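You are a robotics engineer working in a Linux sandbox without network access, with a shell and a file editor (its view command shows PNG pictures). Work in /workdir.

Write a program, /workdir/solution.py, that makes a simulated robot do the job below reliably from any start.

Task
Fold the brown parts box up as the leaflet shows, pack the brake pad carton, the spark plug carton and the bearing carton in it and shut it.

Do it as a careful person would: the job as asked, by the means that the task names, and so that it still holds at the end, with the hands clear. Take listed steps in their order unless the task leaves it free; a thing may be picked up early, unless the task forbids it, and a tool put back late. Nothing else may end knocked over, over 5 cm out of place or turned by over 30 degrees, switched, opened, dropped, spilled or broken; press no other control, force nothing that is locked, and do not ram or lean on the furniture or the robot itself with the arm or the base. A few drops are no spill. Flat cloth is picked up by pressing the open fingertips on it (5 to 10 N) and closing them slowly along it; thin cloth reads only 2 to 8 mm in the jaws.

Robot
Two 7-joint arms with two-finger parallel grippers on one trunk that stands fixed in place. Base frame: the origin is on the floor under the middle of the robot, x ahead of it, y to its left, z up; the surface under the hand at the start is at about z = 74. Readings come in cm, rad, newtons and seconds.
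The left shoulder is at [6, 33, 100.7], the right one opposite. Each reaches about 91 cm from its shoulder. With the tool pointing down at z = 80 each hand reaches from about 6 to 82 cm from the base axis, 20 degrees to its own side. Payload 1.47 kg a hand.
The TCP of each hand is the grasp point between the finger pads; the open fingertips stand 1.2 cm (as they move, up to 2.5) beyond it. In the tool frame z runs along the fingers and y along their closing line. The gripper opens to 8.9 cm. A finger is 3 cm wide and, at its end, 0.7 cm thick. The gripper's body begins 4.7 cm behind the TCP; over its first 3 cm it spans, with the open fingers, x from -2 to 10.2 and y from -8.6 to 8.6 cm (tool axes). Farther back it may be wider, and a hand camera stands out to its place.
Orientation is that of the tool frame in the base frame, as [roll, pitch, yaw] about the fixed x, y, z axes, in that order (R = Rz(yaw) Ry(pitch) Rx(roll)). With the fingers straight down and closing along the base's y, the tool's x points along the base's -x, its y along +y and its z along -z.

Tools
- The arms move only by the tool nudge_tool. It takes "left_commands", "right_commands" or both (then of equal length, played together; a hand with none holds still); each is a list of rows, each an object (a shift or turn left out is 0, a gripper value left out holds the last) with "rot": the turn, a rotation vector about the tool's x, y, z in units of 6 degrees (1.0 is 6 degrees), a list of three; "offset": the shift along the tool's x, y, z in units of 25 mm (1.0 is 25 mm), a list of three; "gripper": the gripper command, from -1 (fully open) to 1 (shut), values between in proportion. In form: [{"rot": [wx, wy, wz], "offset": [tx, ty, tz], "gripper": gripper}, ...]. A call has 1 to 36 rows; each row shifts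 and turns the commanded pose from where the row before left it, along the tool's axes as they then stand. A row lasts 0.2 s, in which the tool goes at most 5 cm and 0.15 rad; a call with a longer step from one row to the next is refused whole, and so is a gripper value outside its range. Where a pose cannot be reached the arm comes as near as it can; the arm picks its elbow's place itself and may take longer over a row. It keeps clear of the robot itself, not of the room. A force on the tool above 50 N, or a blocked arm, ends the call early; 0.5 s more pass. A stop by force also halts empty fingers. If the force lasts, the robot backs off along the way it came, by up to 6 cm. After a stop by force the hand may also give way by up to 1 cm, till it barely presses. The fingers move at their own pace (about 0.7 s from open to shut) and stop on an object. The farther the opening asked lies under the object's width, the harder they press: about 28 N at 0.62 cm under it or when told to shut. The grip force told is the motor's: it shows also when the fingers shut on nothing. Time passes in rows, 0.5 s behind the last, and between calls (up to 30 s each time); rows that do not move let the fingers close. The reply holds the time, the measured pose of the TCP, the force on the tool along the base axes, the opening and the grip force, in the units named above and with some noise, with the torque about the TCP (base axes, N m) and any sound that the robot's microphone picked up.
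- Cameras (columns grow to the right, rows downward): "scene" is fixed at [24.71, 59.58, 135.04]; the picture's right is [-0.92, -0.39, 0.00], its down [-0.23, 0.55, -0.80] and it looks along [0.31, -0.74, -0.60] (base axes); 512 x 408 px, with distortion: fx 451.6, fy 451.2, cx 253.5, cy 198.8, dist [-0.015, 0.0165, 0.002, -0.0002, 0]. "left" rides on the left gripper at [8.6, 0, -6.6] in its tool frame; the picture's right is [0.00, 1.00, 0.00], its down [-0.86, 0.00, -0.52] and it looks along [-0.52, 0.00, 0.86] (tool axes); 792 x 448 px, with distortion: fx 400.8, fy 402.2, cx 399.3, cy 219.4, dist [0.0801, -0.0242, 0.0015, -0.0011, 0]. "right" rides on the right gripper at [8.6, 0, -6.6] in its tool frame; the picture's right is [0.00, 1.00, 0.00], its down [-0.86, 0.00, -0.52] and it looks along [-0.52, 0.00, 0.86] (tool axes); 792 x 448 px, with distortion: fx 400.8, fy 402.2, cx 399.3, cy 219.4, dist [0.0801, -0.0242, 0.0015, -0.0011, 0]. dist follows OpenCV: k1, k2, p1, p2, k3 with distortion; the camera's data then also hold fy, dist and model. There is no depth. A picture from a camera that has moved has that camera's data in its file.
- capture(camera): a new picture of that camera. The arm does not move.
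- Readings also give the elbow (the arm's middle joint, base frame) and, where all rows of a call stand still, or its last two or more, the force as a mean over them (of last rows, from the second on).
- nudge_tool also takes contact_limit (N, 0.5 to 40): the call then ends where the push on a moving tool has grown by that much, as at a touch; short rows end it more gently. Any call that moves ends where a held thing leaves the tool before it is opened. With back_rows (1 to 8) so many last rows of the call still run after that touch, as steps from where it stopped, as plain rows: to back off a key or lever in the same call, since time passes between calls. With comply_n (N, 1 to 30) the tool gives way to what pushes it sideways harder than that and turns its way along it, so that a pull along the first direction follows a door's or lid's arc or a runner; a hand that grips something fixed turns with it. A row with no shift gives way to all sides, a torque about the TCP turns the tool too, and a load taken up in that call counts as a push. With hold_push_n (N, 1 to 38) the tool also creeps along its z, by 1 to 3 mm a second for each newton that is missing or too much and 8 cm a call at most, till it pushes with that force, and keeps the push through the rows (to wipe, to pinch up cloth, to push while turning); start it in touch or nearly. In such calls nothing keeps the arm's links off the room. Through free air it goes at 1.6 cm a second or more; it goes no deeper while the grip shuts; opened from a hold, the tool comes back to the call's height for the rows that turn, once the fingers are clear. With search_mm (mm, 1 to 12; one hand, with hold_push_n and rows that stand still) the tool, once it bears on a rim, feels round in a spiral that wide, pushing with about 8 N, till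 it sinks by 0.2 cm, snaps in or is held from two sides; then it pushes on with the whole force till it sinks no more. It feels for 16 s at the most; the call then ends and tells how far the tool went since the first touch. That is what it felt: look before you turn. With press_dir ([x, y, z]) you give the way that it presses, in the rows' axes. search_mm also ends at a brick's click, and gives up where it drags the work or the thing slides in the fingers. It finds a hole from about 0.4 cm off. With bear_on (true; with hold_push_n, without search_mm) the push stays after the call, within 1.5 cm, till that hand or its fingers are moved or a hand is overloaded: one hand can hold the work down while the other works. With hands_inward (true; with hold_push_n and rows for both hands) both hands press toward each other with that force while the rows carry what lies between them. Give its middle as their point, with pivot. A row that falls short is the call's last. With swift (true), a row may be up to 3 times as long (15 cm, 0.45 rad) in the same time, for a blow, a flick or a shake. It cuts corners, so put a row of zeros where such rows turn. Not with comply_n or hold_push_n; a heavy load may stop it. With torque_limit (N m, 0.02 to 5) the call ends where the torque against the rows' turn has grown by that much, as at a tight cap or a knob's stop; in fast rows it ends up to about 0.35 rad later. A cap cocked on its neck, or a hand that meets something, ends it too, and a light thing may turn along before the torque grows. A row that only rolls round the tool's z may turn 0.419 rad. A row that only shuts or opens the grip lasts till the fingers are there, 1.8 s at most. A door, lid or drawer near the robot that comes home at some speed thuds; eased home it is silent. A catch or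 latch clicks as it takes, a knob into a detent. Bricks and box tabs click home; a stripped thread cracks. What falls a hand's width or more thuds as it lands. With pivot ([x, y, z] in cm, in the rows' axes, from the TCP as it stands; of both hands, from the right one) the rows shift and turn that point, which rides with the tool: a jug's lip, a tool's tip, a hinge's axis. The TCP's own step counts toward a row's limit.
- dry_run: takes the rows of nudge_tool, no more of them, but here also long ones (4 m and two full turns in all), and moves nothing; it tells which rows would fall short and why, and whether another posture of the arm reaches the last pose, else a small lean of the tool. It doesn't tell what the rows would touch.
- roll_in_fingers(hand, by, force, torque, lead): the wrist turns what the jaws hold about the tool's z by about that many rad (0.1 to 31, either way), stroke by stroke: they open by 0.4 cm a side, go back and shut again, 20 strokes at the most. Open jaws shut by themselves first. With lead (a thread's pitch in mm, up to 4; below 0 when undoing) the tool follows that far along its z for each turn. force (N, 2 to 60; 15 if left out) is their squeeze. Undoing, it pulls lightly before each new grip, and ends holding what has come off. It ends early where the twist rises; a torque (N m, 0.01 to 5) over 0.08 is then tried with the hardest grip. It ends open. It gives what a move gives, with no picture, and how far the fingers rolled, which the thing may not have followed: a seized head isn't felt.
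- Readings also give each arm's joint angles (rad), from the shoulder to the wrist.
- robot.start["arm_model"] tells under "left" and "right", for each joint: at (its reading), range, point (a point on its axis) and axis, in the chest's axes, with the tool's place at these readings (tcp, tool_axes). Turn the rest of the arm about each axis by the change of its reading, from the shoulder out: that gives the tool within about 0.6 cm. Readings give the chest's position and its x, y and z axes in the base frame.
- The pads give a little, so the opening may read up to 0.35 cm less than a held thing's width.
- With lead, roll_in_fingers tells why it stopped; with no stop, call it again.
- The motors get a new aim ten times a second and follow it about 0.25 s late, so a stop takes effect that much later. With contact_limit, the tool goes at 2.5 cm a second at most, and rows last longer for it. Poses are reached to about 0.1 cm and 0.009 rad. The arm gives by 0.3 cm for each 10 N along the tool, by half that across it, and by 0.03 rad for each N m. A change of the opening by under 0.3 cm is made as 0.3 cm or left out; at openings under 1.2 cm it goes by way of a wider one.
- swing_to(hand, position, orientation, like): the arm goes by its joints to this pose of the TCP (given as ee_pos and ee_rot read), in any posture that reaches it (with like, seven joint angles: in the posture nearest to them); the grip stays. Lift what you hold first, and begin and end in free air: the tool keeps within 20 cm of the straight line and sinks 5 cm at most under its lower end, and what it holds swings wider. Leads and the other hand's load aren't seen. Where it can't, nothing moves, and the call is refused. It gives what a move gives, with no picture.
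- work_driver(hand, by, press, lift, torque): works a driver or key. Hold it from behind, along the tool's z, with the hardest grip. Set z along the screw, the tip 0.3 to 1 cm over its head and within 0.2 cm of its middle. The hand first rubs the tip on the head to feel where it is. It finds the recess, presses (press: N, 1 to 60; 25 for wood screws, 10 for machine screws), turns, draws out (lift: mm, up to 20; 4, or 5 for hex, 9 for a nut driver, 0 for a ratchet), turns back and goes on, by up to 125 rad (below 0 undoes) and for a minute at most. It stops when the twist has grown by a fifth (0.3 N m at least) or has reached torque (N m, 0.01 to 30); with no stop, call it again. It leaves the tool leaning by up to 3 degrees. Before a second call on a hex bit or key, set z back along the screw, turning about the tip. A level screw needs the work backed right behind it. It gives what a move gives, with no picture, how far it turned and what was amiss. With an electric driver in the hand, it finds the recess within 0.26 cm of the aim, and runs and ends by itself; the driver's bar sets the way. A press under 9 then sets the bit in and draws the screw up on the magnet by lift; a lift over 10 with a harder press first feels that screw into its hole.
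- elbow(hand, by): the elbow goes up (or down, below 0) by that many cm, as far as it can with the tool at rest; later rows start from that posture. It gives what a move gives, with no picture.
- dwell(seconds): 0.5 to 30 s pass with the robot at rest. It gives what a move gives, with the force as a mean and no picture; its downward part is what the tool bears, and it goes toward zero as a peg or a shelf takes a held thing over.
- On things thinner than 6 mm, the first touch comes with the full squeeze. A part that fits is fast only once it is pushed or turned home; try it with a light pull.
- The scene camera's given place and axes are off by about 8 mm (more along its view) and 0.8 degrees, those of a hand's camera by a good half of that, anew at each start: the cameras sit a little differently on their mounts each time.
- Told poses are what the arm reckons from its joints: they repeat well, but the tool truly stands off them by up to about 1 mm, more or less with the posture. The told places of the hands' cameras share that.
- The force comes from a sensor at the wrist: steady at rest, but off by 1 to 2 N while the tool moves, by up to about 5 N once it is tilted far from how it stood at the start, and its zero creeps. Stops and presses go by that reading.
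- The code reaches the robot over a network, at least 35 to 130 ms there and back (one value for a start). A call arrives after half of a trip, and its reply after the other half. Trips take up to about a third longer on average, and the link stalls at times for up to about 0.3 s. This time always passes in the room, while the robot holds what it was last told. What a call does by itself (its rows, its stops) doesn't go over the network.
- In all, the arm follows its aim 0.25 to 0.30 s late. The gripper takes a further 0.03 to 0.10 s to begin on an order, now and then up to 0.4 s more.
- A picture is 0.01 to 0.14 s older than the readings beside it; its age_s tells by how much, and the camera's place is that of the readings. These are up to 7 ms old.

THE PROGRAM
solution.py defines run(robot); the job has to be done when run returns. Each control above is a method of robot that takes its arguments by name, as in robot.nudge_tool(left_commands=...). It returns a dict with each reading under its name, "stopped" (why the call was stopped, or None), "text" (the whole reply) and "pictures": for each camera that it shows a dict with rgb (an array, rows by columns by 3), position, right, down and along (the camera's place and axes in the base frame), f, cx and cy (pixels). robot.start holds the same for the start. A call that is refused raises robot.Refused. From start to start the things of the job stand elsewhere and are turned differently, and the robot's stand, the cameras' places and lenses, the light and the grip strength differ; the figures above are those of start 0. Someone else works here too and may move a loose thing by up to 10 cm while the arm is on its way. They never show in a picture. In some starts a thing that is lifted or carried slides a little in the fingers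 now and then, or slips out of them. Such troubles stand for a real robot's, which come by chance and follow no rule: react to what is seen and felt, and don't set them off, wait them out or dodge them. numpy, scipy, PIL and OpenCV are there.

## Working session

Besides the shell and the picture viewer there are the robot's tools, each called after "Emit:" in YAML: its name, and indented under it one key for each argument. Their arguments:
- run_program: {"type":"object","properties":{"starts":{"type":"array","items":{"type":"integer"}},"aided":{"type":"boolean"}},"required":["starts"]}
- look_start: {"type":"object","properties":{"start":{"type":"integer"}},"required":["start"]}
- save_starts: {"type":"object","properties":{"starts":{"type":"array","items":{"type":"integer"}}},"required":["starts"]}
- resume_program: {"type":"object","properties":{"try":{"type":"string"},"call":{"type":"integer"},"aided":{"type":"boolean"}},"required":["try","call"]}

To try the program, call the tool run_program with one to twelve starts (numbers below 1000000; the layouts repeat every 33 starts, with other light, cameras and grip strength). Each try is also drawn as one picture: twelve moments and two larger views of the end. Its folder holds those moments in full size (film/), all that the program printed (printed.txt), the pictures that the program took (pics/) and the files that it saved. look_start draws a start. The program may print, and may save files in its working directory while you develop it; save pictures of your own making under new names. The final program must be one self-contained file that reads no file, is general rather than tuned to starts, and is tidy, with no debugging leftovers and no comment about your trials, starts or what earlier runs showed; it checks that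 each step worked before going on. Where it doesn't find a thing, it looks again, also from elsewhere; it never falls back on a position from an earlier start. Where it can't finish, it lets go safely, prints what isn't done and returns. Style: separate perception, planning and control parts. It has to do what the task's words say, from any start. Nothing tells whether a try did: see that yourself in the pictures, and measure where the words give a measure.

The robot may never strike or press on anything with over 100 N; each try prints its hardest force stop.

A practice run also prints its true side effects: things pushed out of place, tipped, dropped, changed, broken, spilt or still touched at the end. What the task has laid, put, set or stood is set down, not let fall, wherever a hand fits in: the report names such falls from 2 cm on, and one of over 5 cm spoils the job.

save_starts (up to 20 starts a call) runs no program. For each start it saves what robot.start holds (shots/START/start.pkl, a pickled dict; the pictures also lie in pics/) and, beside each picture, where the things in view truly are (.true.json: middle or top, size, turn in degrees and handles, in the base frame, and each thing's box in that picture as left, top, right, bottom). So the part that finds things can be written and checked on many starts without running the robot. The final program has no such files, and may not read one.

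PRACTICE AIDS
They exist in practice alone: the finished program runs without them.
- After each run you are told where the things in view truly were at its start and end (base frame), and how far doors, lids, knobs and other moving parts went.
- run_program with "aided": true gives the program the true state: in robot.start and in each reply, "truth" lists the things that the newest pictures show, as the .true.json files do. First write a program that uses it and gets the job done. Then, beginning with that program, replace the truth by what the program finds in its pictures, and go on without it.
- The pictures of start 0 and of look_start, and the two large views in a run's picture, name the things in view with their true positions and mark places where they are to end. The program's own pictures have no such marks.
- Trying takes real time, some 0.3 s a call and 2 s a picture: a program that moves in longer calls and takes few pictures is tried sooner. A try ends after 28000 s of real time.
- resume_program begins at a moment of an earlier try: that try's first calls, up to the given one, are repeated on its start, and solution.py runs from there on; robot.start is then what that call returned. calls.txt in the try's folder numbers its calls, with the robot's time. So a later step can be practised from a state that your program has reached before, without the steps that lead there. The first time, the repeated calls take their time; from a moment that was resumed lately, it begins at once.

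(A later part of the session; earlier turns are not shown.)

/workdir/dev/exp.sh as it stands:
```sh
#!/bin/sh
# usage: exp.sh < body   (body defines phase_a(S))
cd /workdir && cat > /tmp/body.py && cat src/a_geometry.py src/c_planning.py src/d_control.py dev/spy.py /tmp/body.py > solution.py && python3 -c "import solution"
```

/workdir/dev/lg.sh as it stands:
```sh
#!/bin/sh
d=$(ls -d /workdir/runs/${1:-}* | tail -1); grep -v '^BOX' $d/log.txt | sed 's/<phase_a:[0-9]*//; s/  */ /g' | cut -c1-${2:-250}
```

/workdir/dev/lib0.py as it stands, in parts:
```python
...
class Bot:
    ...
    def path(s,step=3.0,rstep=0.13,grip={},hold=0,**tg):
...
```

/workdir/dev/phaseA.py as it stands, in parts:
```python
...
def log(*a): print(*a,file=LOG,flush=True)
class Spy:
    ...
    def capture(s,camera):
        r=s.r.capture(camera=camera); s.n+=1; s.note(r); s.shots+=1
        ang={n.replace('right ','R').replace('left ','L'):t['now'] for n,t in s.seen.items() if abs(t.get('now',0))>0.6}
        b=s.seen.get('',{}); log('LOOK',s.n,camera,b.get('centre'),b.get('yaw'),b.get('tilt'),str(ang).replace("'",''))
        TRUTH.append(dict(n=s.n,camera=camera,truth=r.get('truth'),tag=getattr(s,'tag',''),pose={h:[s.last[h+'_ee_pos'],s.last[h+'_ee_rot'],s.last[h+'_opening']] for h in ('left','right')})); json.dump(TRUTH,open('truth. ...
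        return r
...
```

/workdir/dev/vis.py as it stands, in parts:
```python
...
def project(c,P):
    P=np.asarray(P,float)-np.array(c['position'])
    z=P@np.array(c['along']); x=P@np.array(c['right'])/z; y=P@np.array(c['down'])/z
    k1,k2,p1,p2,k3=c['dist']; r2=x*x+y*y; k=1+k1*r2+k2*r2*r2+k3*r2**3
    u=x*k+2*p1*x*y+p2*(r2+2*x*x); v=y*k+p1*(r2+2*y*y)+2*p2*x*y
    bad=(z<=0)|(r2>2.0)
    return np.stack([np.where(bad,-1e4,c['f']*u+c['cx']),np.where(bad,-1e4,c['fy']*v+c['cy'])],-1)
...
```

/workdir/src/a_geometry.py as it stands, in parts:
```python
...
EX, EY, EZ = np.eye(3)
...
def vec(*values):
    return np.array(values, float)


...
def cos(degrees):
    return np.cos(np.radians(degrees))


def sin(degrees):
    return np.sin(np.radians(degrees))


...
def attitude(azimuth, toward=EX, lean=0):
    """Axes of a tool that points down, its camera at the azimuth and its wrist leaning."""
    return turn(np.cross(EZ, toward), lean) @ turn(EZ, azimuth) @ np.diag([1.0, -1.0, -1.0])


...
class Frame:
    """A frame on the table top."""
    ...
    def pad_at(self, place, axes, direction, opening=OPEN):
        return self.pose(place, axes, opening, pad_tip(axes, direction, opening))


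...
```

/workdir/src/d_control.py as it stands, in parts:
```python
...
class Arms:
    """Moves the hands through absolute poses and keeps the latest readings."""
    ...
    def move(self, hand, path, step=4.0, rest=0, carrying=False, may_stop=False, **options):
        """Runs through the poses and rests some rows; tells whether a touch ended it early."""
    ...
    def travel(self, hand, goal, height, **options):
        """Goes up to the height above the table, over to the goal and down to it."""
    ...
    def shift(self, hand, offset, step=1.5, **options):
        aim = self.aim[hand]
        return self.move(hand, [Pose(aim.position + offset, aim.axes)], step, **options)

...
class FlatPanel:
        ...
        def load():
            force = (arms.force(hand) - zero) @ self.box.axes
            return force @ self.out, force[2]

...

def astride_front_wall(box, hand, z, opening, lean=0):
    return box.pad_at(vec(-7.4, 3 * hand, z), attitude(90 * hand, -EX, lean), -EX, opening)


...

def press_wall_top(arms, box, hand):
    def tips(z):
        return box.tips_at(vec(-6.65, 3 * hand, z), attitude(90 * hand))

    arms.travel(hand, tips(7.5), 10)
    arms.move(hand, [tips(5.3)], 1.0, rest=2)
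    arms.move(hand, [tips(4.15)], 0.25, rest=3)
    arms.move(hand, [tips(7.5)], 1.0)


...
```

```bash
cd /workdir && python3 - <<'E'
p='src/d_control.py'; s=open(p).read()
a=s.index("def astride_front_wall"); b=s.index("def press_wall_top")
s=s[:a]+'''def astride_front_wall(box, hand, y, z, opening):
    return box.pad_at(vec(-7.4, y * hand, z), attitude(90 * hand), -EX, opening)


def take_over_inner_wall(arms, box, hand):
    """Comes down astride the front wall, the inner finger on the rolled-over inner wall."""
    arms.travel(hand, astride_front_wall(box, hand, 3, 6, 3.6), 11)
    arms.move(hand, [astride_front_wall(box, hand, 3, 3, 3.6)], 0.5, rest=2)


def squeeze_inner_wall(arms, box, hand):
    """Squeezes the inner wall against the front wall. The pad goes down past its lower edge,
    between the tabs, and carries that edge along, so that the tabs do not jam on the floor."""
    def astride(y, z, opening):
        return astride_front_wall(box, hand, y, z, opening)

    arms.move(hand, [astride(2, 2.2, 3.3), astride(1, 1.3, 3.2), astride(1, 0.42, 3.2)], 0.4, rest=2)
    for opening in (2.6, 2.1, 1.6, 1.0):
        arms.move(hand, [astride(1, 0.42, opening)._replace(opening=opening - 0.5)], 0.4, rest=3)
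    squeezed = arms.opening(hand)
    arms.move(hand, [astride(1, 0.6, 1.0)._replace(opening=3.5)], rest=2)
    arms.shift(hand, 7 * EZ)
    return squeezed


'''+s[b:]
open(p,'w').write(s)
E
dev/exp.sh <<'E'
def phase_a(S):
    arms=Arms(S); r,q=-1,1; box=S.box=Frame(39.8,0.0,0.3)
    m=arms.move
    def mv(*a,**k):
        x=m(*a,**k); S.capture('left'); return x
    arms.move=mv
    log('squeezed',squeeze_inner_wall(arms,box,q),'clicks',arms.clicks)
    arms.move=m
    if arms.clicks<2: press_wall_top(arms,box,q)
E
dev/lg.sh 035_start12 400 | sed 's/[LR]back ear: [0-9.]*,* *//g; s/[LR]front ear: [0-9.]*,* *//g' | awk '/== pinched/{c++} c>=1{print} /LOOK 101/{exit}' | cut -c1-200;  grep -A1 "LOOK 8[0-9]\|LOOK 9[0-9]" runs/035_start12/log.txt | grep BOX
```

```text
== pinched
LOOK 89 right [39.6, -0.1, 74.2] -90.0 0 {Lside: 89.8, front wall: 39.1, wall top: 1.3, inner wall: 1.4, Rside: 74.8}
 90 230.8 r travel:280<roll_wall_top:488 [-17.85 -8.45 4.68] F [-0.2 -0.1 0.1] op 6.0 0.1 q [-75 22 120 167 -35 26 68] 
 91 235.8 r roll_wall_top:489 [-7.26 -9.59 7.16] F [-3.1 0.9 0.2] op 6.0 1.1 q [-76 44 87 162 -83 17 72] 
 92 237.7 r roll_wall_top:491 [-7.06 -7.96 7.1 ] F [-4.8 -3.5 3.6] op 6.12 2.2 q [-71 44 85 160 -82 18 74] 
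 93 240.6 r roll_wall_top:492 [-4.91 -7.87 4.49] F [-0.1 -2.2 11.7] op 6.2 4.3 q [-61 65 78 143 -48 43 49] 
== rolled
LOOK 94 right [39.9, 0.0, 74.1] -89.0 0 {Lside: 90.2, Rside: 90.0, inner wall: 8.4, wall top: 96.2, front wall: 90.6, }
 95 242.0 l grip:290 [1.4 8.95 4.13] F [-0.4 0.2 -0.1] op 4.0 0.1 q [ 8 13 26 138 -11 31 42] 
 96 246.1 l travel:280<take_over_inner_wall:501 [-5.74 2.9 8.45] F [-0.4 0.2 0. ] op 3.6 0.1 q [ 13 3 34 140 -3 37 139] 
 97 248.6 l take_over_inner_wall:502 [-5.62 2.93 5.79] F [0.6 2.2 6.1] op 3.64 0.9 q [ 14 8 32 141 -8 32 143] 
== astride
LOOK 98 left [39.9, 0.0, 74.1] -89.0 0 {wall top: 97.4, inner wall: 13.8, front wall: 90.6, Rside: 90.0, Lside: 90.2, }
 99 250.6 r shift:287 [-5.52 -9.6 9.04] F [ 0.1 -0.2 0.9] op 6.0 0.0 q [-68 65 87 144 -43 51 49] 
 100 255.6 r travel:280 [ 3.55 -14.19 21.96] F [-0.3 0. 0.1] op 8.88 0.1 q [-83 21 116 127 -21 65 134] 
== astride
LOOK 101 right [39.9, 0.0, 74.1] -89.0 0 {wall top: 98.4, inner wall: 13.4, front wall: 90.6, Lside: 90.2, Rside: 90.1, }
BOX [39.65 -0.05] -0.3
BOX [39.58 -0.07] 0.0
BOX [39.62 -0.13] 0.0
BOX [39.85  0.03] 0.9
BOX [39.85  0.06] 0.9
```

Emit:
resume_program:
  try: "035_start12"
  call: 103
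  aided: true

```text
start 12: the program ran to its end; ended at 281 s after 18 calls; force stops 0; side effects: kitbox right side is still touched; picture: runs/036_start12/film.png
truly, at the start (base frame, cm): brown parts box middle [48.0, -3.3, 74.1], turned -92.0 degrees; brake pad carton middle [39.2, -27.3, 75.3], turned -164.0 degrees; brown parts box inside top [48.2, -3.3, 74.3], turned -92.0 degrees; spark plug carton middle [40.3, 28.3, 75.2], turned -103.0 degrees; bearing carton middle [48.7, 30.6, 75.0], turned -104.0 degrees; brown parts box right side middle [47.6, -14.6, 74.1], turned to 0.0 degrees (shut 90.0, open 0.0); brown parts box left side middle [48.5, 8.0, 74.1], turned to 0.0 degrees (shut 90.0, open 0.0); brown parts box left front ear middle [39.0, 8.4, 74.1], turned to -0.0 degrees (shut 90.0, open 0.0); brown parts box right front ear middle [38.0, -14.2, 74.1], turned to -0.0 degrees (shut 90.0, open 0.0); brown parts box front wall middle [38.7, -2.9, 74.1], turned to -0.0 degrees (shut 90.0, open 0.0); brown parts box wall top middle [36.2, -2.8, 74.1], turned to -0.0 degrees (shut 90.0, open 0.0); brown parts box right back ear middle [56.8, -15.0, 74.1], turned to 0.0 degrees (shut 90.0, open 0.0); brown parts box left back ear middle [57.8, 7.6, 74.1], turned to 0.0 degrees (shut 90.0, open 0.0); brown parts box inner wall middle [33.8, -2.7, 74.1], turned to 0.0 degrees (shut 90.0, open 0.0); brown parts box back wall middle [57.3, -3.7, 74.1], turned to -0.0 degrees (shut 90.0, open 0.0); brown parts box right lid wing middle [66.0, -14.4, 74.1], turned to 0.0 degrees (shut 90.0, open 0.0)
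truly, at the end (base frame, cm): brown parts box middle [40.0, -0.2, 74.2], turned -90.0 degrees; brake pad carton middle [39.2, -27.3, 75.3], turned -164.0 degrees; brown parts box inside top [40.2, -0.2, 74.3], turned -90.0 degrees; bearing carton middle [48.7, 30.6, 75.0], turned -104.0 degrees; brown parts box right side middle [40.0, -9.3, 76.3], turned to 89.8 degrees (shut 90.0, open 0.0); brown parts box wall top middle [33.1, -0.2, 78.5], turned to 81.0 degrees (shut 90.0, open 0.0); brown parts box right back ear middle [46.7, -6.9, 76.3], turned to 93.0 degrees (shut 90.0, open 0.0); brown parts box inner wall middle [33.5, -0.2, 76.5], turned to 97.9 degrees (shut 90.0, open 0.0); brown parts box front wall middle [32.8, -0.2, 76.3], turned to 89.4 degrees (shut 90.0, open 0.0); brown parts box left front ear middle [33.1, 6.3, 76.4], turned to 89.5 degrees (shut 90.0, open 0.0); brown parts box left side middle [40.0, 9.0, 76.3], turned to 88.6 degrees (shut 90.0, open 0.0); brown parts box back wall middle [49.3, -0.2, 74.2], turned to 0.0 degrees (shut 90.0, open 0.0); brown parts box left back ear middle [46.7, 6.6, 76.3], turned to 93.2 degrees (shut 90.0, open 0.0); brown parts box right lid wing middle [58.4, -10.5, 74.2], turned to 0.1 degrees (shut 90.0, open 0.0); brown parts box lid middle [58.1, -0.2, 74.2], turned to 0.0 degrees (shut 90.0, open 0.0); brown parts box left lid wing middle [58.4, 10.1, 74.2], turned to 0.0 degrees (shut 90.0, open 0.0)
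truly, parts that move: brown parts box right side turns from 90 (shut) to 0 (open) degrees: 0 at the start, 0 to 153.3 on the way, 89.8 at the end; brown parts box left side turns from 90 (shut) to 0 (open) degrees: 0 at the start, 0 to 157.2 on the way, 88.6 at the end; brown parts box left front ear turns from 90 (shut) to 0 (open) degrees: -0 at the start, -63.8 to 148.8 on the way, 89.5 at the end; brown parts box right front ear turns from 90 (shut) to 0 (open) degrees: -0 at the start, -50.8 to 148.9 on the way, 89.5 at the end; brown parts box front wall turns from 90 (shut) to 0 (open) degrees: -0 at the start, -0 to 90.7 on the way, 89.4 at the end; brown parts box wall top turns from 90 (shut) to 0 (open) degrees: -0 at the start, -0 to 98.4 on the way, 81 at the end; brown parts box right back ear turns from 90 (shut) to 0 (open) degrees: 0 at the start, -50.7 to 172.1 on the way, 93 at the end; brown parts box left back ear turns from 90 (shut) to 0 (open) degrees: 0 at the start, -63.8 to 172.1 on the way, 93.2 at the end
```

```bash
cd /workdir && dev/lg.sh | sed 's/[LR]back ear: [0-9.]*,* *//g; s/[LR]front ear: [0-9.]*,* *//g; s/ q \[.*\] *$//'
```

```text
 1 264.5 l mv:692<squeeze_inner_wall:511 [-5.79 1.18 2.77] F [3. 0.1 2.2] op 3.12 1.1
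LOOK 2 left [39.8, -0.2, 74.1] -89.0 0 {inner wall: 49.7, Rside: 90.1, front wall: 90.3, wall top: 97.7, Lside: 90.2, }
 3 266.1 l mv:692<squeeze_inner_wall:513 [-6.08 1.13 2.82] F [2.5 0.9 3.9] op 2.56 12.4
LOOK 4 left [39.8, -0.2, 74.1] -89.0 0 {inner wall: 61.1, front wall: 88.7, Rside: 90.0, wall top: 96.5, Lside: 90.1, }
 5 267.7 l mv:692<squeeze_inner_wall:513 [-6.27 1.12 2.81] F [3.2 1.1 2.8] op 2.12 16.9
LOOK 6 left [39.9, -0.3, 74.1] -89.0 0 {inner wall: 78.7, front wall: 88.4, Rside: 90.0, wall top: 85.0, Lside: 88.7, }
 7 269.3 l mv:692<squeeze_inner_wall:513 [-6.53 1.13 2.82] F [3.5 1. 2.8] op 1.6 14.0
LOOK 8 left [39.8, -0.3, 74.1] -89.0 0 {inner wall: 97.2, front wall: 88.9, Rside: 90.0, wall top: 73.7, Lside: 88.1, }
 9 271.0 l mv:692<squeeze_inner_wall:513 [-6.81 1.13 2.82] F [3.6 1.9 4.4] op 0.92 12.1
LOOK 10 left [39.8, -0.2, 74.1] -89.0 0 {inner wall: 108.6, front wall: 89.9, Rside: 90.0, wall top: 71.5, Lside: 88.2, }
 11 272.4 l mv:692<squeeze_inner_wall:515 [-7.04 1.13 2.8 ] F [-0.1 0.2 0.2] op 3.44 0.0
LOOK 12 left [40.0, -0.2, 74.2] -90.0 0 {front wall: 89.4, inner wall: 100.6, Rside: 89.9, wall top: 78.2, Lside: 88.4, }
 13 274.2 l mv:692<shift:287<squeeze_inner_wall:516 [-7.09 1.14 9.87] F [-0.5 0.6 0. ] op 3.44 0.0
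LOOK 14 left [40.0, -0.2, 74.2] -90.0 0 {Rside: 89.8, wall top: 79.2, inner wall: 99.6, front wall: 89.4, Lside: 88.5, }
squeezed 0.92 clicks 0
 15 275.9 l travel:280<press_wall_top:524 [-6.73 3.18 9.66] F [-0.2 0.4 0.2] op 0.0 22.7
 16 277.4 l press_wall_top:525 [-6.73 2.97 7.71] F [0.1 0.5 0. ] op 0.0 22.2
 17 279.6 l press_wall_top:526 [-6.54 2.9 7.08] F [-1.4 3.8 10.9] op 0.0 21.8
 18 281.1 l press_wall_top:527 [-6.73 2.95 9.94] F [-0.1 0.6 -0.2] op 0.0 22.4
```

```bash
cd /workdir && dev/lg.sh 035_start9 400 | sed 's/[LR]back ear: [0-9.]*,* *//g; s/[LR]front ear: [0-9.]*,* *//g; s/[LR]side: [0-9.]*,* *//g; s/inner wall: [0-9.]*,* *//; s/front wall: [0-9.]*,* *//; s/wall top: [0-9.]*,* *//;  s/ q \[[^]]*\]//; s/:[0-9][0-9][0-9]//g' | awk '/== locked/{c++} c>=2{print}' | grep -v "look\|^==\|set_down\|pick_up" | cut -c1-150
```

```text
LOOK 136 right [52.0, 0.1, 74.2] -90.0 0 {}
 137 332.1 l travel<hold_down [17.74 4.19 3.04] F [-0.4 0.4 -0.4] op 0.0 23.4 
 138 335.5 l press<hold_down [17.47 4.34 2.77] F [-1.3 0.9 1.9] op 0.0 23.0 ['stopped in row 11 (left hand): the arm was blocked (hand on something ou
 139 338.3 l press<hold_down [17.42 4.41 2.65] F [ 3.5 -2.6 31.1] op 0.0 22.8 
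LOOK 140 right [52.0, 0.1, 74.2] -90.0 0 {}
 141 343.7 r travel<raise_back_wall [ 1.39 -9.17 3.26] F [-0.2 -0.3 -0.2] op 3.47 0.1 
 142 344.9 r grip<raise_back_wall [ 1.51 -9.2 3.33] F [ 0.6 -2.6 0.6] op 0.28 24.3 
 143 349.2 r raise_back_wall [ 8.42 -9.18 6.62] F [-6.5 -5.3 6.3] op 0.32 25.1 
 144 351.6 r raise_back_wall [ 4.44 -9.15 6.16] F [-3.8 -4.1 3.8] op 0.28 25.0 
 145 353.1 r grip<raise_back_wall [ 4.45 -9.14 6.12] F [ 0.1 -0.3 -0.3] op 3.47 0.1 
 146 355.1 r shift<raise_back_wall [ 7.42 -9.2 9.47] F [-0.1 -0.5 -0.1] op 3.47 0.1 
LOOK 148 right [52.8, 0.2, 77.5] -91.0 28 {back wall: 28.0, }
 149 364.3 r travel<wing [17.78 -8.48 11.44] F [ 0.2 -0.2 0.2] op 8.88 0.0 
 150 365.9 r travel<prise<wing [17.74 -8.53 2.01] F [ 0. 0. -0.3] op 8.88 0.1 
 151 367.8 r prise<wing [17.86 -8.53 1.57] F [-0.1 -0.3 0.8] op 8.88 0.4 
 152 370.2 r prise<wing [17.87 -7.77 1.46] F [ -5.1 -13. 4.1] op 8.92 0.6 
 153 371.7 r prise<wing [17.9 -7.75 1.45] F [ -6. -15.5 3.7] op 8.92 0.9 
 154 372.9 r prise<wing [17.95 -7.68 1.41] F [ -5.3 -16.7 3.6] op 8.92 1.1 
 155 376.6 r prise<wing [17.98 -5.76 4.56] F [-3.7 -9.4 7.4] op 8.92 1.1 
 156 378.4 r prise<wing [17.81 -9. 2.99] F [-0.1 0.2 -0.1] op 8.88 0.1 
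held True
LOOK 157 right [52.8, 0.2, 77.5] -90.0 28 {Rlid wing: 25.9, back wall: 28.0, }
 158 383.2 r curl_over<wing [18.02 -5.54 4.05] F [ -2.5 -12.7 0.1] op 8.81 0.2 
 159 386.8 r curl_over<wing [18.16 -4.34 3.64] F [-3.7 -7.1 12.7] op 5.13 2.8 
 160 389.6 r curl_over<wing [17.74 -8.51 5.94] F [ 0.2 -0.1 -0.2] op 8.88 0.0 
LOOK 162 right [52.8, 0.2, 77.5] -90.0 28 {back wall: 28.0, Rlid wing: 87.8, }
 163 398.9 r travel<hold_down [17.82 -4.24 3.06] F [ 0.4 -0.1 0. ] op 0.0 21.9 
 164 402.2 r press<hold_down [17.63 -4.41 2.75] F [-1.2 -0.9 3.5] op 0.0 21.7 ['stopped in row 11 (right hand): the arm was blocked (hand on something
 165 405.0 r press<hold_down [17.58 -4.48 2.66] F [ 3.7 1.8 31.1] op 0.0 21.6 
 166 407.3 l shift<ease_off<travel [17.56 4.04 2.96] F [-0.5 0.5 -0.3] op 0.0 22.3 
LOOK 168 left [52.8, 0.2, 77.5] -90.0 28 {Rlid wing: 87.8, back wall: 28.0, }
 169 417.1 l travel<wing [17.79 8.63 11.43] F [-0.4 0. 0.2] op 8.88 0.1 
 170 418.7 l travel<prise<wing [17.82 8.42 1.97] F [-0.6 -0.1 -0.2] op 8.88 0.1 
 171 420.6 l prise<wing [17.76 8.55 1.57] F [-0.1 0.2 0.5] op 8.88 1.2 
 172 421.8 l prise<wing [17.75 8.53 1.54] F [ 0.7 -0.1 2.5] op 8.88 0.5 
 173 424.2 l prise<wing [17.79 7.65 1.43] F [-3.4 8.7 3.8] op 8.92 0.2 
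 174 425.9 l prise<wing [17.83 7.63 1.41] F [-7.9 15.9 6.4] op 8.92 1.0 
 175 429.5 l prise<wing [17.86 5.68 4.55] F [-4.3 9.6 8.3] op 8.92 0.7 
 176 431.4 l prise<wing [17.78 9.05 3.04] F [-0.5 0. -0.1] op 8.88 0.0 
held True
LOOK 177 left [52.9, 0.2, 77.5] -90.0 28 {Llid wing: 29.1, Rlid wing: 87.8, back wall: 27.9, }
 178 435.9 l curl_over<wing [17.86 5.5 4.05] F [-3.7 13. 1.1] op 8.88 0.0 
 179 439.6 l curl_over<wing [18. 4.24 3.64] F [-5. 5.4 13. ] op 5.15 3.5 
 180 442.4 l curl_over<wing [17.58 8.57 6.02] F [-0.7 -0.1 -0.2] op 8.88 0.1 
LOOK 182 left [52.9, 0.1, 77.5] -90.0 28 {Rlid wing: 87.8, back wall: 27.9, Llid wing: 87.6, }
 183 451.4 l travel [3.57 9.2 5.5 ] F [-1.5 -0. 0. ] op 3.52 0.1 
 184 452.9 l grip [3.61 9.18 5.56] F [-1.8 0.2 -0.1] op 0.28 24.7 
 185 455.1 r shift<ease_off<travel [17.7 -4.16 2.95] F [ 1. 0. -0.2] op 0.0 22.2 
 186 460.0 r travel [ 4.06 -14.01 22.05] F [ 0.3 -0.2 -0.4] op 8.88 0.0 
 187 463.0 l lower_tray [1.5 9.14 3.28] F [-1.8 0.2 0.1] op 0.28 24.4 
LOOK 188 right [51.9, 0.2, 74.2] -91.0 0 {back wall: 26.6, Llid wing: 87.5, }
 189 471.0 r travel<bend_flap [22.98 -2.19 8.11] F [ 0.1 -0. -0.1] op 8.88 0.0 
 190 478.9 r bend_flap [ 7.24 -2.09 20.66] F [1.9 3.4 3.8] op 8.88 0.6 
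 191 479.9 r bend_flap [ 6.14 -2.42 20.59] F [ 1. -0.2 -0.3] op 8.88 0.6 
 192 484.3 r bend_flap [10.57 -2.46 21.48] F [1.2 1. 1.6] op 0.37 24.8 
 193 490.4 r bend_flap [20.24 -2.41 9.15] F [-3.2 0.9 -0.5] op 0.32 24.7 
 194 493.6 r bend_flap [20.6 -2.49 14.48] F [ 2.3 -1.1 1. ] op 0.32 25.2 
 195 495.7 r grip<bend_flap [20.62 -2.49 14.37] F [ 0.3 -0.3 -0.3] op 2.99 0.1 
 196 496.9 r shift<bend_flap [19.85 -2.47 18.33] F [ 0.1 -0.2 -0.1] op 2.99 0.0 
LOOK 198 right [52.0, 0.2, 74.2] -90.0 0 {back wall: 21.1, Llid wing: 87.5, lid: 17.1, }
 199 504.5 l grip [1.68 9.16 3.3 ] F [-2.3 0.3 -0.6] op 3.47 0.2 
LOOK 201 left [52.0, 0.2, 74.1] -90.0 0 {Rlid wing: 87.7, Llid wing: 87.5, lid flap: 62.2, lid: 17.1, }
 202 513.9 r travel [ 8.39 -37.11 14.1 ] F [ 0.1 -0.4 -0.2] op 8.88 0.1 
LOOK 203 right [52.0, 0.2, 74.1] -90.0 0 {Llid wing: 87.5, lid flap: 62.2, lid: 17.1, back wall: 21.1, }
 206 519.3 r shift [ 7.34 -37.11 6.43] F [ 0.2 -0.3 -2.3] op 5.2 28.1 
LOOK 207 right [52.0, 0.2, 74.1] -90.0 0 {Llid wing: 87.5, lid flap: 62.2, lid: 17.1, back wall: 21.1, }
LOOK 208 left [52.0, 0.2, 74.1] -90.0 0 {Llid wing: 87.5, lid flap: 62.2, lid: 17.1, back wall: 21.1, }
LOOK 215 right [52.0, 0.2, 74.1] -90.0 0 {Rlid wing: 87.7, Llid wing: 87.5, lid flap: 62.2, lid: 17.1, }
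 216 536.6 l travel [ 9.12 24.54 13.97] F [-0.5 -0.1 0. ] op 8.88 0.1 
LOOK 217 left [52.0, 0.2, 74.1] -90.0 0 {Llid wing: 87.5, Rlid wing: 87.7, lid flap: 62.2, lid: 17.1, back wall: 21.1}
 220 543.1 l shift [ 8.17 24.56 6.63] F [-1.1 -0.2 -0.8] op 2.39 27.5 
LOOK 221 left [52.0, 0.2, 74.1] -90.0 0 {Llid wing: 87.5, Rlid wing: 87.7, lid flap: 62.2, lid: 17.1, }
LOOK 222 right [52.0, 0.2, 74.1] -90.0 0 {Llid wing: 87.5, Rlid wing: 87.7, lid flap: 62.2, lid: 17.1, }
LOOK 229 left [52.0, 0.2, 74.1] -90.0 0 {Llid wing: 87.5, Rlid wing: 87.7, lid flap: 62.2, lid: 17.1, }
 230 560.5 l travel [16.8 22.41 14. ] F [-0.8 -0.2 0. ] op 8.88 0.1 
LOOK 231 left [52.0, 0.2, 74.1] -90.0 0 {Llid wing: 87.5, Rlid wing: 87.7, lid flap: 62.2, lid: 17.1, back wall: 21.1}
 234 567.2 l shift [15.87 22.49 6.02] F [-0.7 -0.1 -1.3] op 4.81 28.0 
LOOK 235 left [52.0, 0.2, 74.1] -90.0 0 {Llid wing: 87.5, Rlid wing: 87.7, lid: 17.1, lid flap: 62.2, back wall: 21.1, }
LOOK 236 right [52.0, 0.2, 74.1] -90.0 0 {Llid wing: 87.5, Rlid wing: 87.7, lid: 17.1, lid flap: 62.2, back wall: 21.1, }
LOOK 243 left [52.0, 0.2, 74.1] -90.0 0 {Llid wing: 87.5, Rlid wing: 87.7, lid flap: 62.2, lid: 17.1, }
 244 581.6 r travel<swing_over [20.88 -1.55 5.19] F [0.7 0. 0.3] op 8.88 0.0 
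 245 589.5 r swing_over [ 3.98 -1.48 17.22] F [ 1. 0. -1.] op 8.88 0.1 
 246 594.5 r swing_over [-6.79 -1.41 9.6 ] F [0.9 0.4 0.9] op 8.88 0.0 
LOOK 247 left [51.8, 0.2, 74.1] -90.0 0 {lid flap: 62.0, lid: 67.0, Rlid wing: 87.7, Llid wing: 87.9, }
 248 599.5 l travel<back_up [9.74 0.96 3.37] F [-0.6 0.6 -0.4] op 0.0 22.2 
 249 601.4 l back_up [8.78 1.04 3.38] F [-0.3 0.5 -0.6] op 0.0 22.2 
LOOK 250 right [51.8, 0.2, 74.1] -90.0 0 {lid flap: 62.0, back wall: 90.6, lid: 67.0, Rlid wing: 87.7, }
 251 603.7 r tuck [-5.34 -1.43 9.91] F [0.3 0. 0.2] op 5.41 0.3 
 252 607.5 r tuck [-5.43 -1.4 8.96] F [-3.3 -0.4 0.5] op 3.29 1.4 
 253 611.2 r tuck [-5.33 -1.41 7.85] F [ 1.4 -0.2 0.7] op 3.36 1.1 
 254 614.0 r tuck [-4.91 -1.39 7.25] F [0.6 0.7 0.1] op 4.44 0.1 
 255 615.7 r shift<tuck [-4.88 -1.42 10.13] F [ 0.1 0.4 -0.6] op 4.44 0.0 
LOOK 257 right [51.7, 0.2, 74.1] -90.0 0 {back wall: 88.8, lid: 92.2, Llid wing: 87.6, Rlid wing: 87.7, lid flap: 87.7, }
 258 619.0 l shift [10.39 0.88 3.37] F [-0.7 0.8 -1. ] op 0.0 22.7 
LOOK 260 left [51.7, 0.2, 74.1] -90.0 0 {Rlid wing: 87.7, Llid wing: 87.6, lid: 93.9, back wall: 87.1, }
```

```bash
cd /workdir && cat runs/035_start9/pics/004_left.json; echo; python3 - <<'E'
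import pickle,json
s=pickle.load(open('shots/9/start.pkl','rb'))
print({k:(v if k!='rgb' else v.shape) for k,v in s['pictures']['left'].items()})
T=json.load(open('runs/035_start9/truth.json')); print(len(T)); print([ (i,t['tag'],t['camera'][0]) for i,t in enumerate(T)])
for t in T[-8]['truth'][:7]: print(t)
E
ls runs/035_start9/pics/*.png | wc -l
```

```text
{"position": [49.96, 13.33, 110.63], "right": [-1.0, 0.0011, 0.0029], "down": [0.0018, 0.9607, 0.2775], "along": [-0.0025, 0.2775, -0.9607], "f": 400.8, "cx": 399.3, "cy": 219.4, "fy": 402.2, "dist": [0.0801, -0.0242, 0.0015, -0.0011, 0], "model": "radial", "age_s": 0.044}
{'position': array([ 34.64,  16.11, 111.68]), 'right': array([-8.0e-04,  1.0e+00, -3.3e-03]), 'down': array([0.8561, 0.0024, 0.5166]), 'along': array([ 0.5166, -0.0025, -0.8561]), 'f': 400.8, 'cx': 399.3, 'cy': 219.4, 'fy': 402.2, 'dist': array([ 0.0801, -0.0242,  0.0015, -0.0011,  0.    ]), 'model': 'radial', 'age_s': 0.039, 'rgb': (448, 792, 3)}
55
[(0, 'survey1', 'l'), (1, 'survey1', 'r'), (2, 'survey2', 'l'), (3, 'survey2', 'r'), (4, 'flat', 'l'), (5, 'flat', 'r'), (6, 'parked', 'l'), (7, 'parked', 'l'), (8, 'held', 'l'), (9, 'prised', 'l'), (10, 'side', 'l'), (11, 'side', 'r'), (12, 'dragged', 'r'), (13, 'held', 'r'), (14, 'prised', 'r'), (15, 'side', 'r'), (16, 'ears1', 'r'), (17, 'ears1', 'l'), (18, 'held', 'l'), (19, 'ears2', 'l'), (20, 'front', 'l'), (21, 'front', 'r'), (22, 'pinched', 'l'), (23, 'rolled', 'l'), (24, 'astride', 'r'), (25, 'astride', 'l'), (26, 'squeezed', 'r'), (27, 'locked', 'l'), (28, 'locked', 'r'), (29, 'held', 'r'), (30, 'reared', 'r'), (31, 'prised', 'r'), (32, 'wing', 'r'), (33, 'held', 'l'), (34, 'prised', 'l'), (35, 'wing', 'l'), (36, 'lowered', 'r'), (37, 'flap', 'r'), (38, 'flap', 'l'), (39, 'carton', 'r'), (40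, 'inhand', 'r'), (41, 'packing', 'l'), (42, 'packed', 'r'), (43, 'carton', 'l'), (44, 'inhand', 'l'), (45, 'packing', 'r'), (46, 'packed', 'l'), (47, 'carton', 'l'), (48, 'inhand', 'l'), (49, 'packing', 'r'), (50, 'packed', 'l'), (51, 'ajar', 'l'), (52, 'ajar', 'r'), (53, 'shut', 'r'), (54, 'shut', 'l')]
{'name': 'brown parts box', 'centre': [52.0, 0.2, 74.1], 'size': [18.3, 14.3, 0.3], 'yaw': -90.0, 'tilt': 0, 'foot_top_z': [74.0, 74.3]}
{'name': 'brake pad carton', 'centre': [52.2, -4.1, 75.6], 'size': [8.5, 5.2, 2.6], 'yaw': -1.0, 'tilt': 0, 'foot_top_z': [74.3, 76.9]}
{'name': 'brown parts box inside', 'top': [52.2, 0.2, 74.3], 'size': [15.6, 10.6], 'yaw': -90.0}
{'name': 'spark plug carton', 'centre': [52.2, 1.6, 75.5], 'size': [8.8, 2.4, 2.4], 'yaw': -1.0, 'tilt': 0, 'foot_top_z': [74.3, 76.7]}
{'name': 'bearing carton', 'centre': [68.0, 22.5, 75.0], 'size': [4.8, 4.8, 2.0], 'yaw': -93.0, 'tilt': 0, 'foot_top_z': [74.0, 76.0]}
{'name': 'brown parts box left lid wing', 'centre': [67.7, 8.8, 81.3], 'handles': [[67.8, 8.9, 82.7]], 'moves': 'turns', 'axis': [0.78, -0.01, 0.62], 'pivot': [68.5, 8.8, 79.8], 'now': 87.5, 'shut_open': [90.0, 0.0]}
{'name': 'brown parts box right lid wing', 'centre': [67.6, -8.7, 81.3], 'handles': [[67.7, -8.7, 82.7]], 'moves': 'turns', 'axis': [-0.78, 0.01, -0.62], 'pivot': [68.4, -8.6, 79.8], 'now': 87.7, 'shut_open': [90.0, 0.0]}
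58
```

```bash
cd /workdir && cat > /tmp/f.py <<'E'
import cv2,numpy as np,glob
rows=[]
for ks in ((0,3,5,7),(9,13,16,19)):
    a=[];b=[]
    for k in ks:
        im=cv2.imread('shots/%d/pics/000_%s.png'%(k,'left' if k%2 else 'right'))
        f=cv2.GaussianBlur(im.astype(np.float32),(0,0),1.2)+4
        c=np.log(f[...,0]/f[...,2]); m=np.median(c)
        a.append(cv2.resize(im,(480,272),interpolation=cv2.INTER_AREA)); b.append(cv2.resize(cv2.cvtColor(np.clip((c-m)*300+110,0,255).astype(np.uint8),cv2.COLOR_GRAY2BGR),(480,272),interpolation=cv2.INTER_AREA))
    rows+=[np.hstack(a),np.hstack(b)]
cv2.imwrite('/tmp/m.png',np.vstack(rows))
E
python3 /tmp/f.py
```

```text
(no output)
```

View /tmp/m.png

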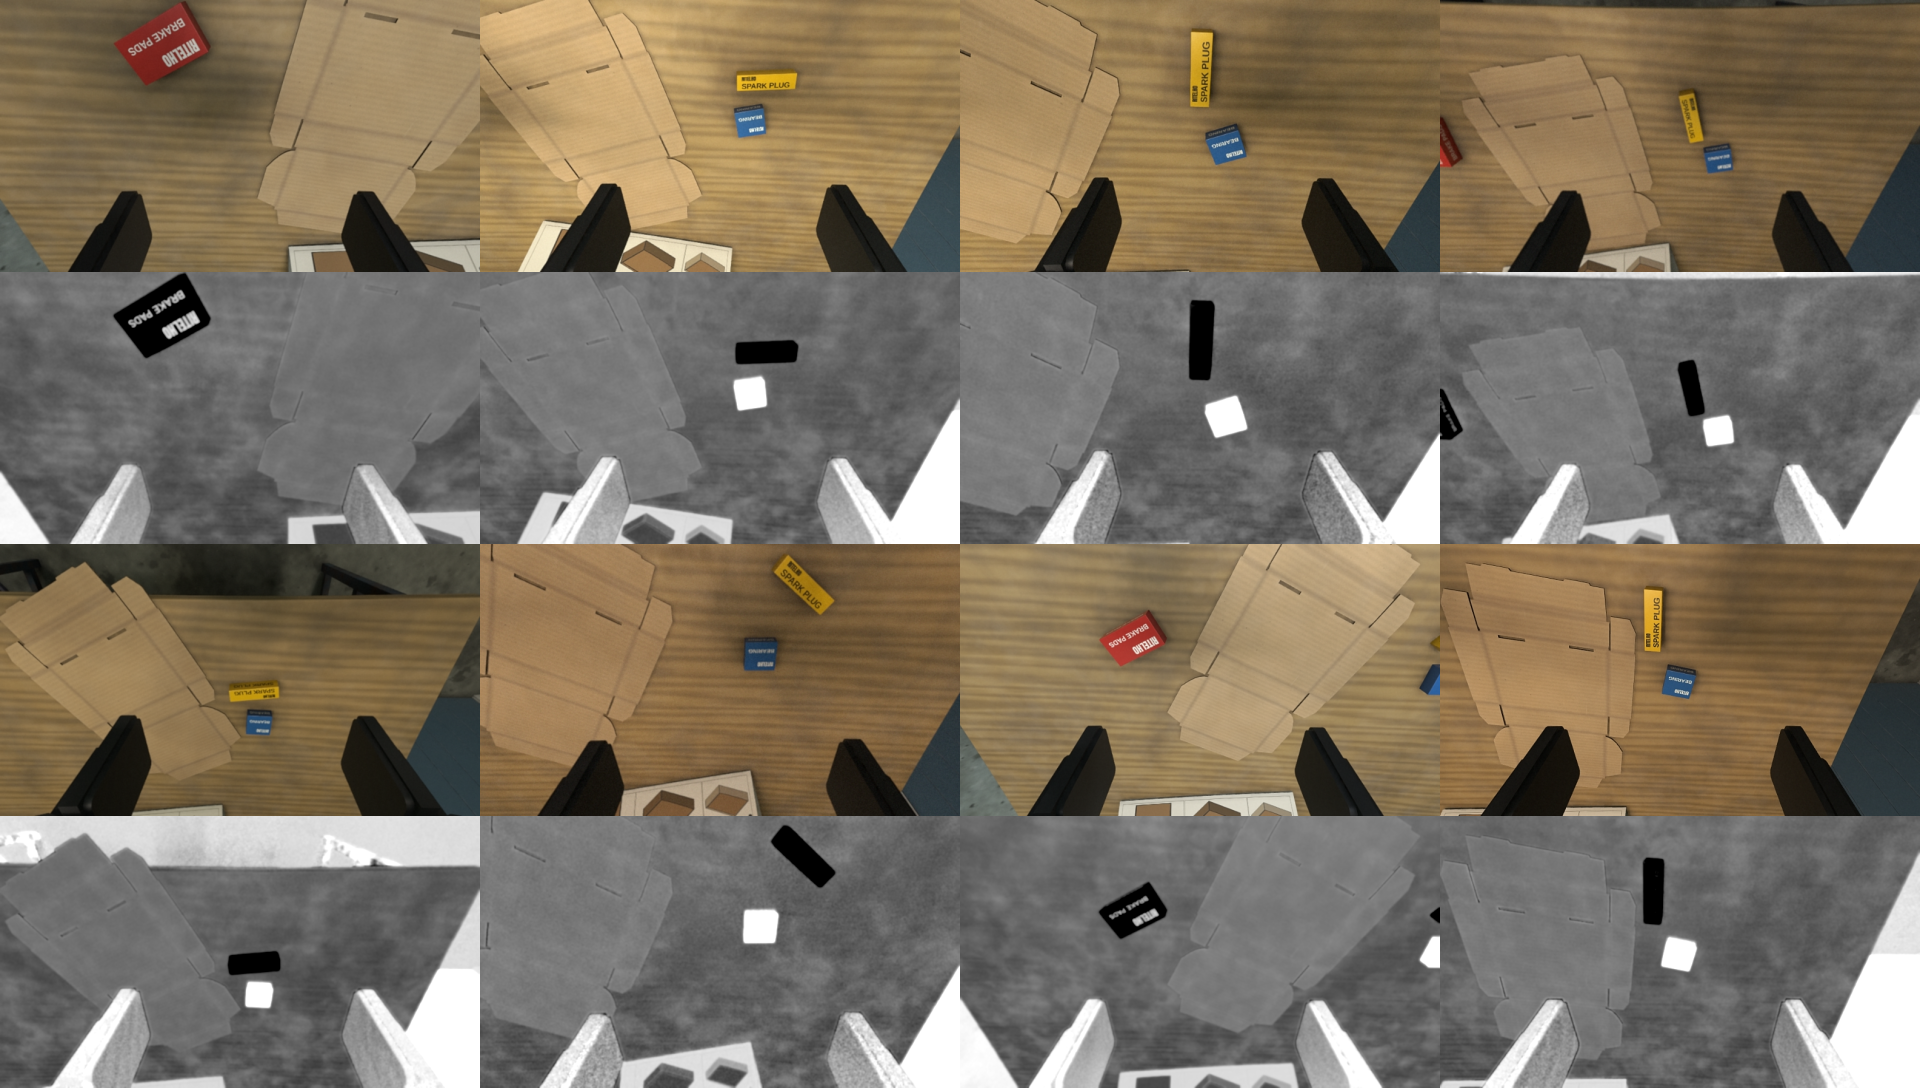

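```bash
cd /workdir && cat > /tmp/f.py <<'E'
import sys; sys.path.insert(0,'dev')
import cv2,numpy as np,glob,json,pickle
from vis import *
np.set_printoptions(precision=2,suppress=True)
rng=np.random.default_rng(0); SW=0; D=[]
for k in range(20):
    for cam in ('left','right'):
        c=load('shots/%d/pics/000_%s.png'%(k,cam)); T=json.load(open('shots/%d/pics/000_%s.true.json'%(k,cam)))
        T=T if isinstance(T,list) else T.get('things')
        b=[t for t in T if t['name']=='brown parts box']
        if not b: continue
        b=b[0]; a=np.radians(b['yaw']+90); R=np.array([[np.cos(a),-np.sin(a)],[np.sin(a),np.cos(a)]])
        L=np.log(cv2.GaussianBlur(c['rgb'].astype(np.float32),(0,0),2)+8)
        def S(X,Y):
            P=np.c_[np.c_[X,Y]@R.T+b['centre'][:2],np.full(len(X),74.2)]; uv=project(c,P); ok=(uv[:,0]>0)&(uv[:,0]<791)&(uv[:,1]>0)&(uv[:,1]<290)
            return L[uv[:,1].clip(0,447).astype(int),uv[:,0].clip(0,791).astype(int)],ok
        X=rng.uniform(-6,9,800); s=rng.choice([-1,1],800)
        A,oa=S(X,s*12.3); B,ob=S(X,s*15); d=(A-B)[oa&ob]; d=d[np.abs(d[:,0]-d[:,2])<0.4]
        if len(d)>100: D.append(d); 
        if len(d)>100 and k%4==0: print(k,cam,np.exp(np.median(A[oa],0)),np.exp(np.median(B[ob],0)),d.mean(0))
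d=np.vstack(D); C=np.cov(d.T); w=np.linalg.solve(C,d.mean(0)); w/=np.abs(w).max(); print(w)
for w in (w,[1/3,1/3,1/3],[-1,0,1],[1,-2,1],[0,-1,1],[0.8,-1.3,1],[1,-1.5,1],[0,0,1]):
    f=d@np.array(w); print(np.round(w,2),round(f.mean(),3),round(f.std(),3),round(f.mean()/f.std(),2),'worst',round(min((x@np.array(w)).mean() for x in D),3))
E
python3 /tmp/f.py
```

```text
0 left [162.28 140.41 106.24] [134.22 114.99  83.22] [0.21 0.22 0.26]
0 right [169.74 147.03 111.51] [141.36 121.99  88.97] [0.22 0.21 0.24]
4 left [212.57 176.6  128.95] [189.91 155.04 105.19] [0.1  0.12 0.19]
4 right [164.42 139.24 102.2 ] [142.45 118.81  83.52] [0.13 0.14 0.18]
8 left [175.07 144.62 103.21] [150.32 122.68  82.88] [0.17 0.18 0.24]
8 right [155.46 127.49  91.05] [132.91 107.03  71.7 ] [0.18 0.19 0.25]
12 left [172.02 143.33  99.91] [153.71 126.31  83.75] [0.12 0.13 0.17]
12 right [171.41 145.86 105.39] [146.27 124.35  83.83] [0.17 0.17 0.21]
16 left [175.17 151.49 115.44] [154.7  131.89  94.82] [0.13 0.14 0.2 ]
16 right [179.62 156.87 120.68] [153.7  132.26  95.86] [0.17 0.18 0.24]
[ 0.53 -1.    0.69]
[ 0.53 -1.    0.69] 0.069 0.017 4.13 worst 0.05
[0.33 0.33 0.33] 0.184 0.071 2.59 worst 0.109
[-1  0  1] 0.061 0.033 1.86 worst 0.026
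[ 1 -2  1] 0.045 0.023 1.94 worst 0.018
[ 0 -1  1] 0.053 0.025 2.12 worst 0.029
[ 0.8 -1.3  1. ] 0.131 0.034 3.89 worst 0.09
[ 1.  -1.5  1. ] 0.129 0.033 3.88 worst 0.09
[0 0 1] 0.221 0.07 3.18 worst 0.137
```

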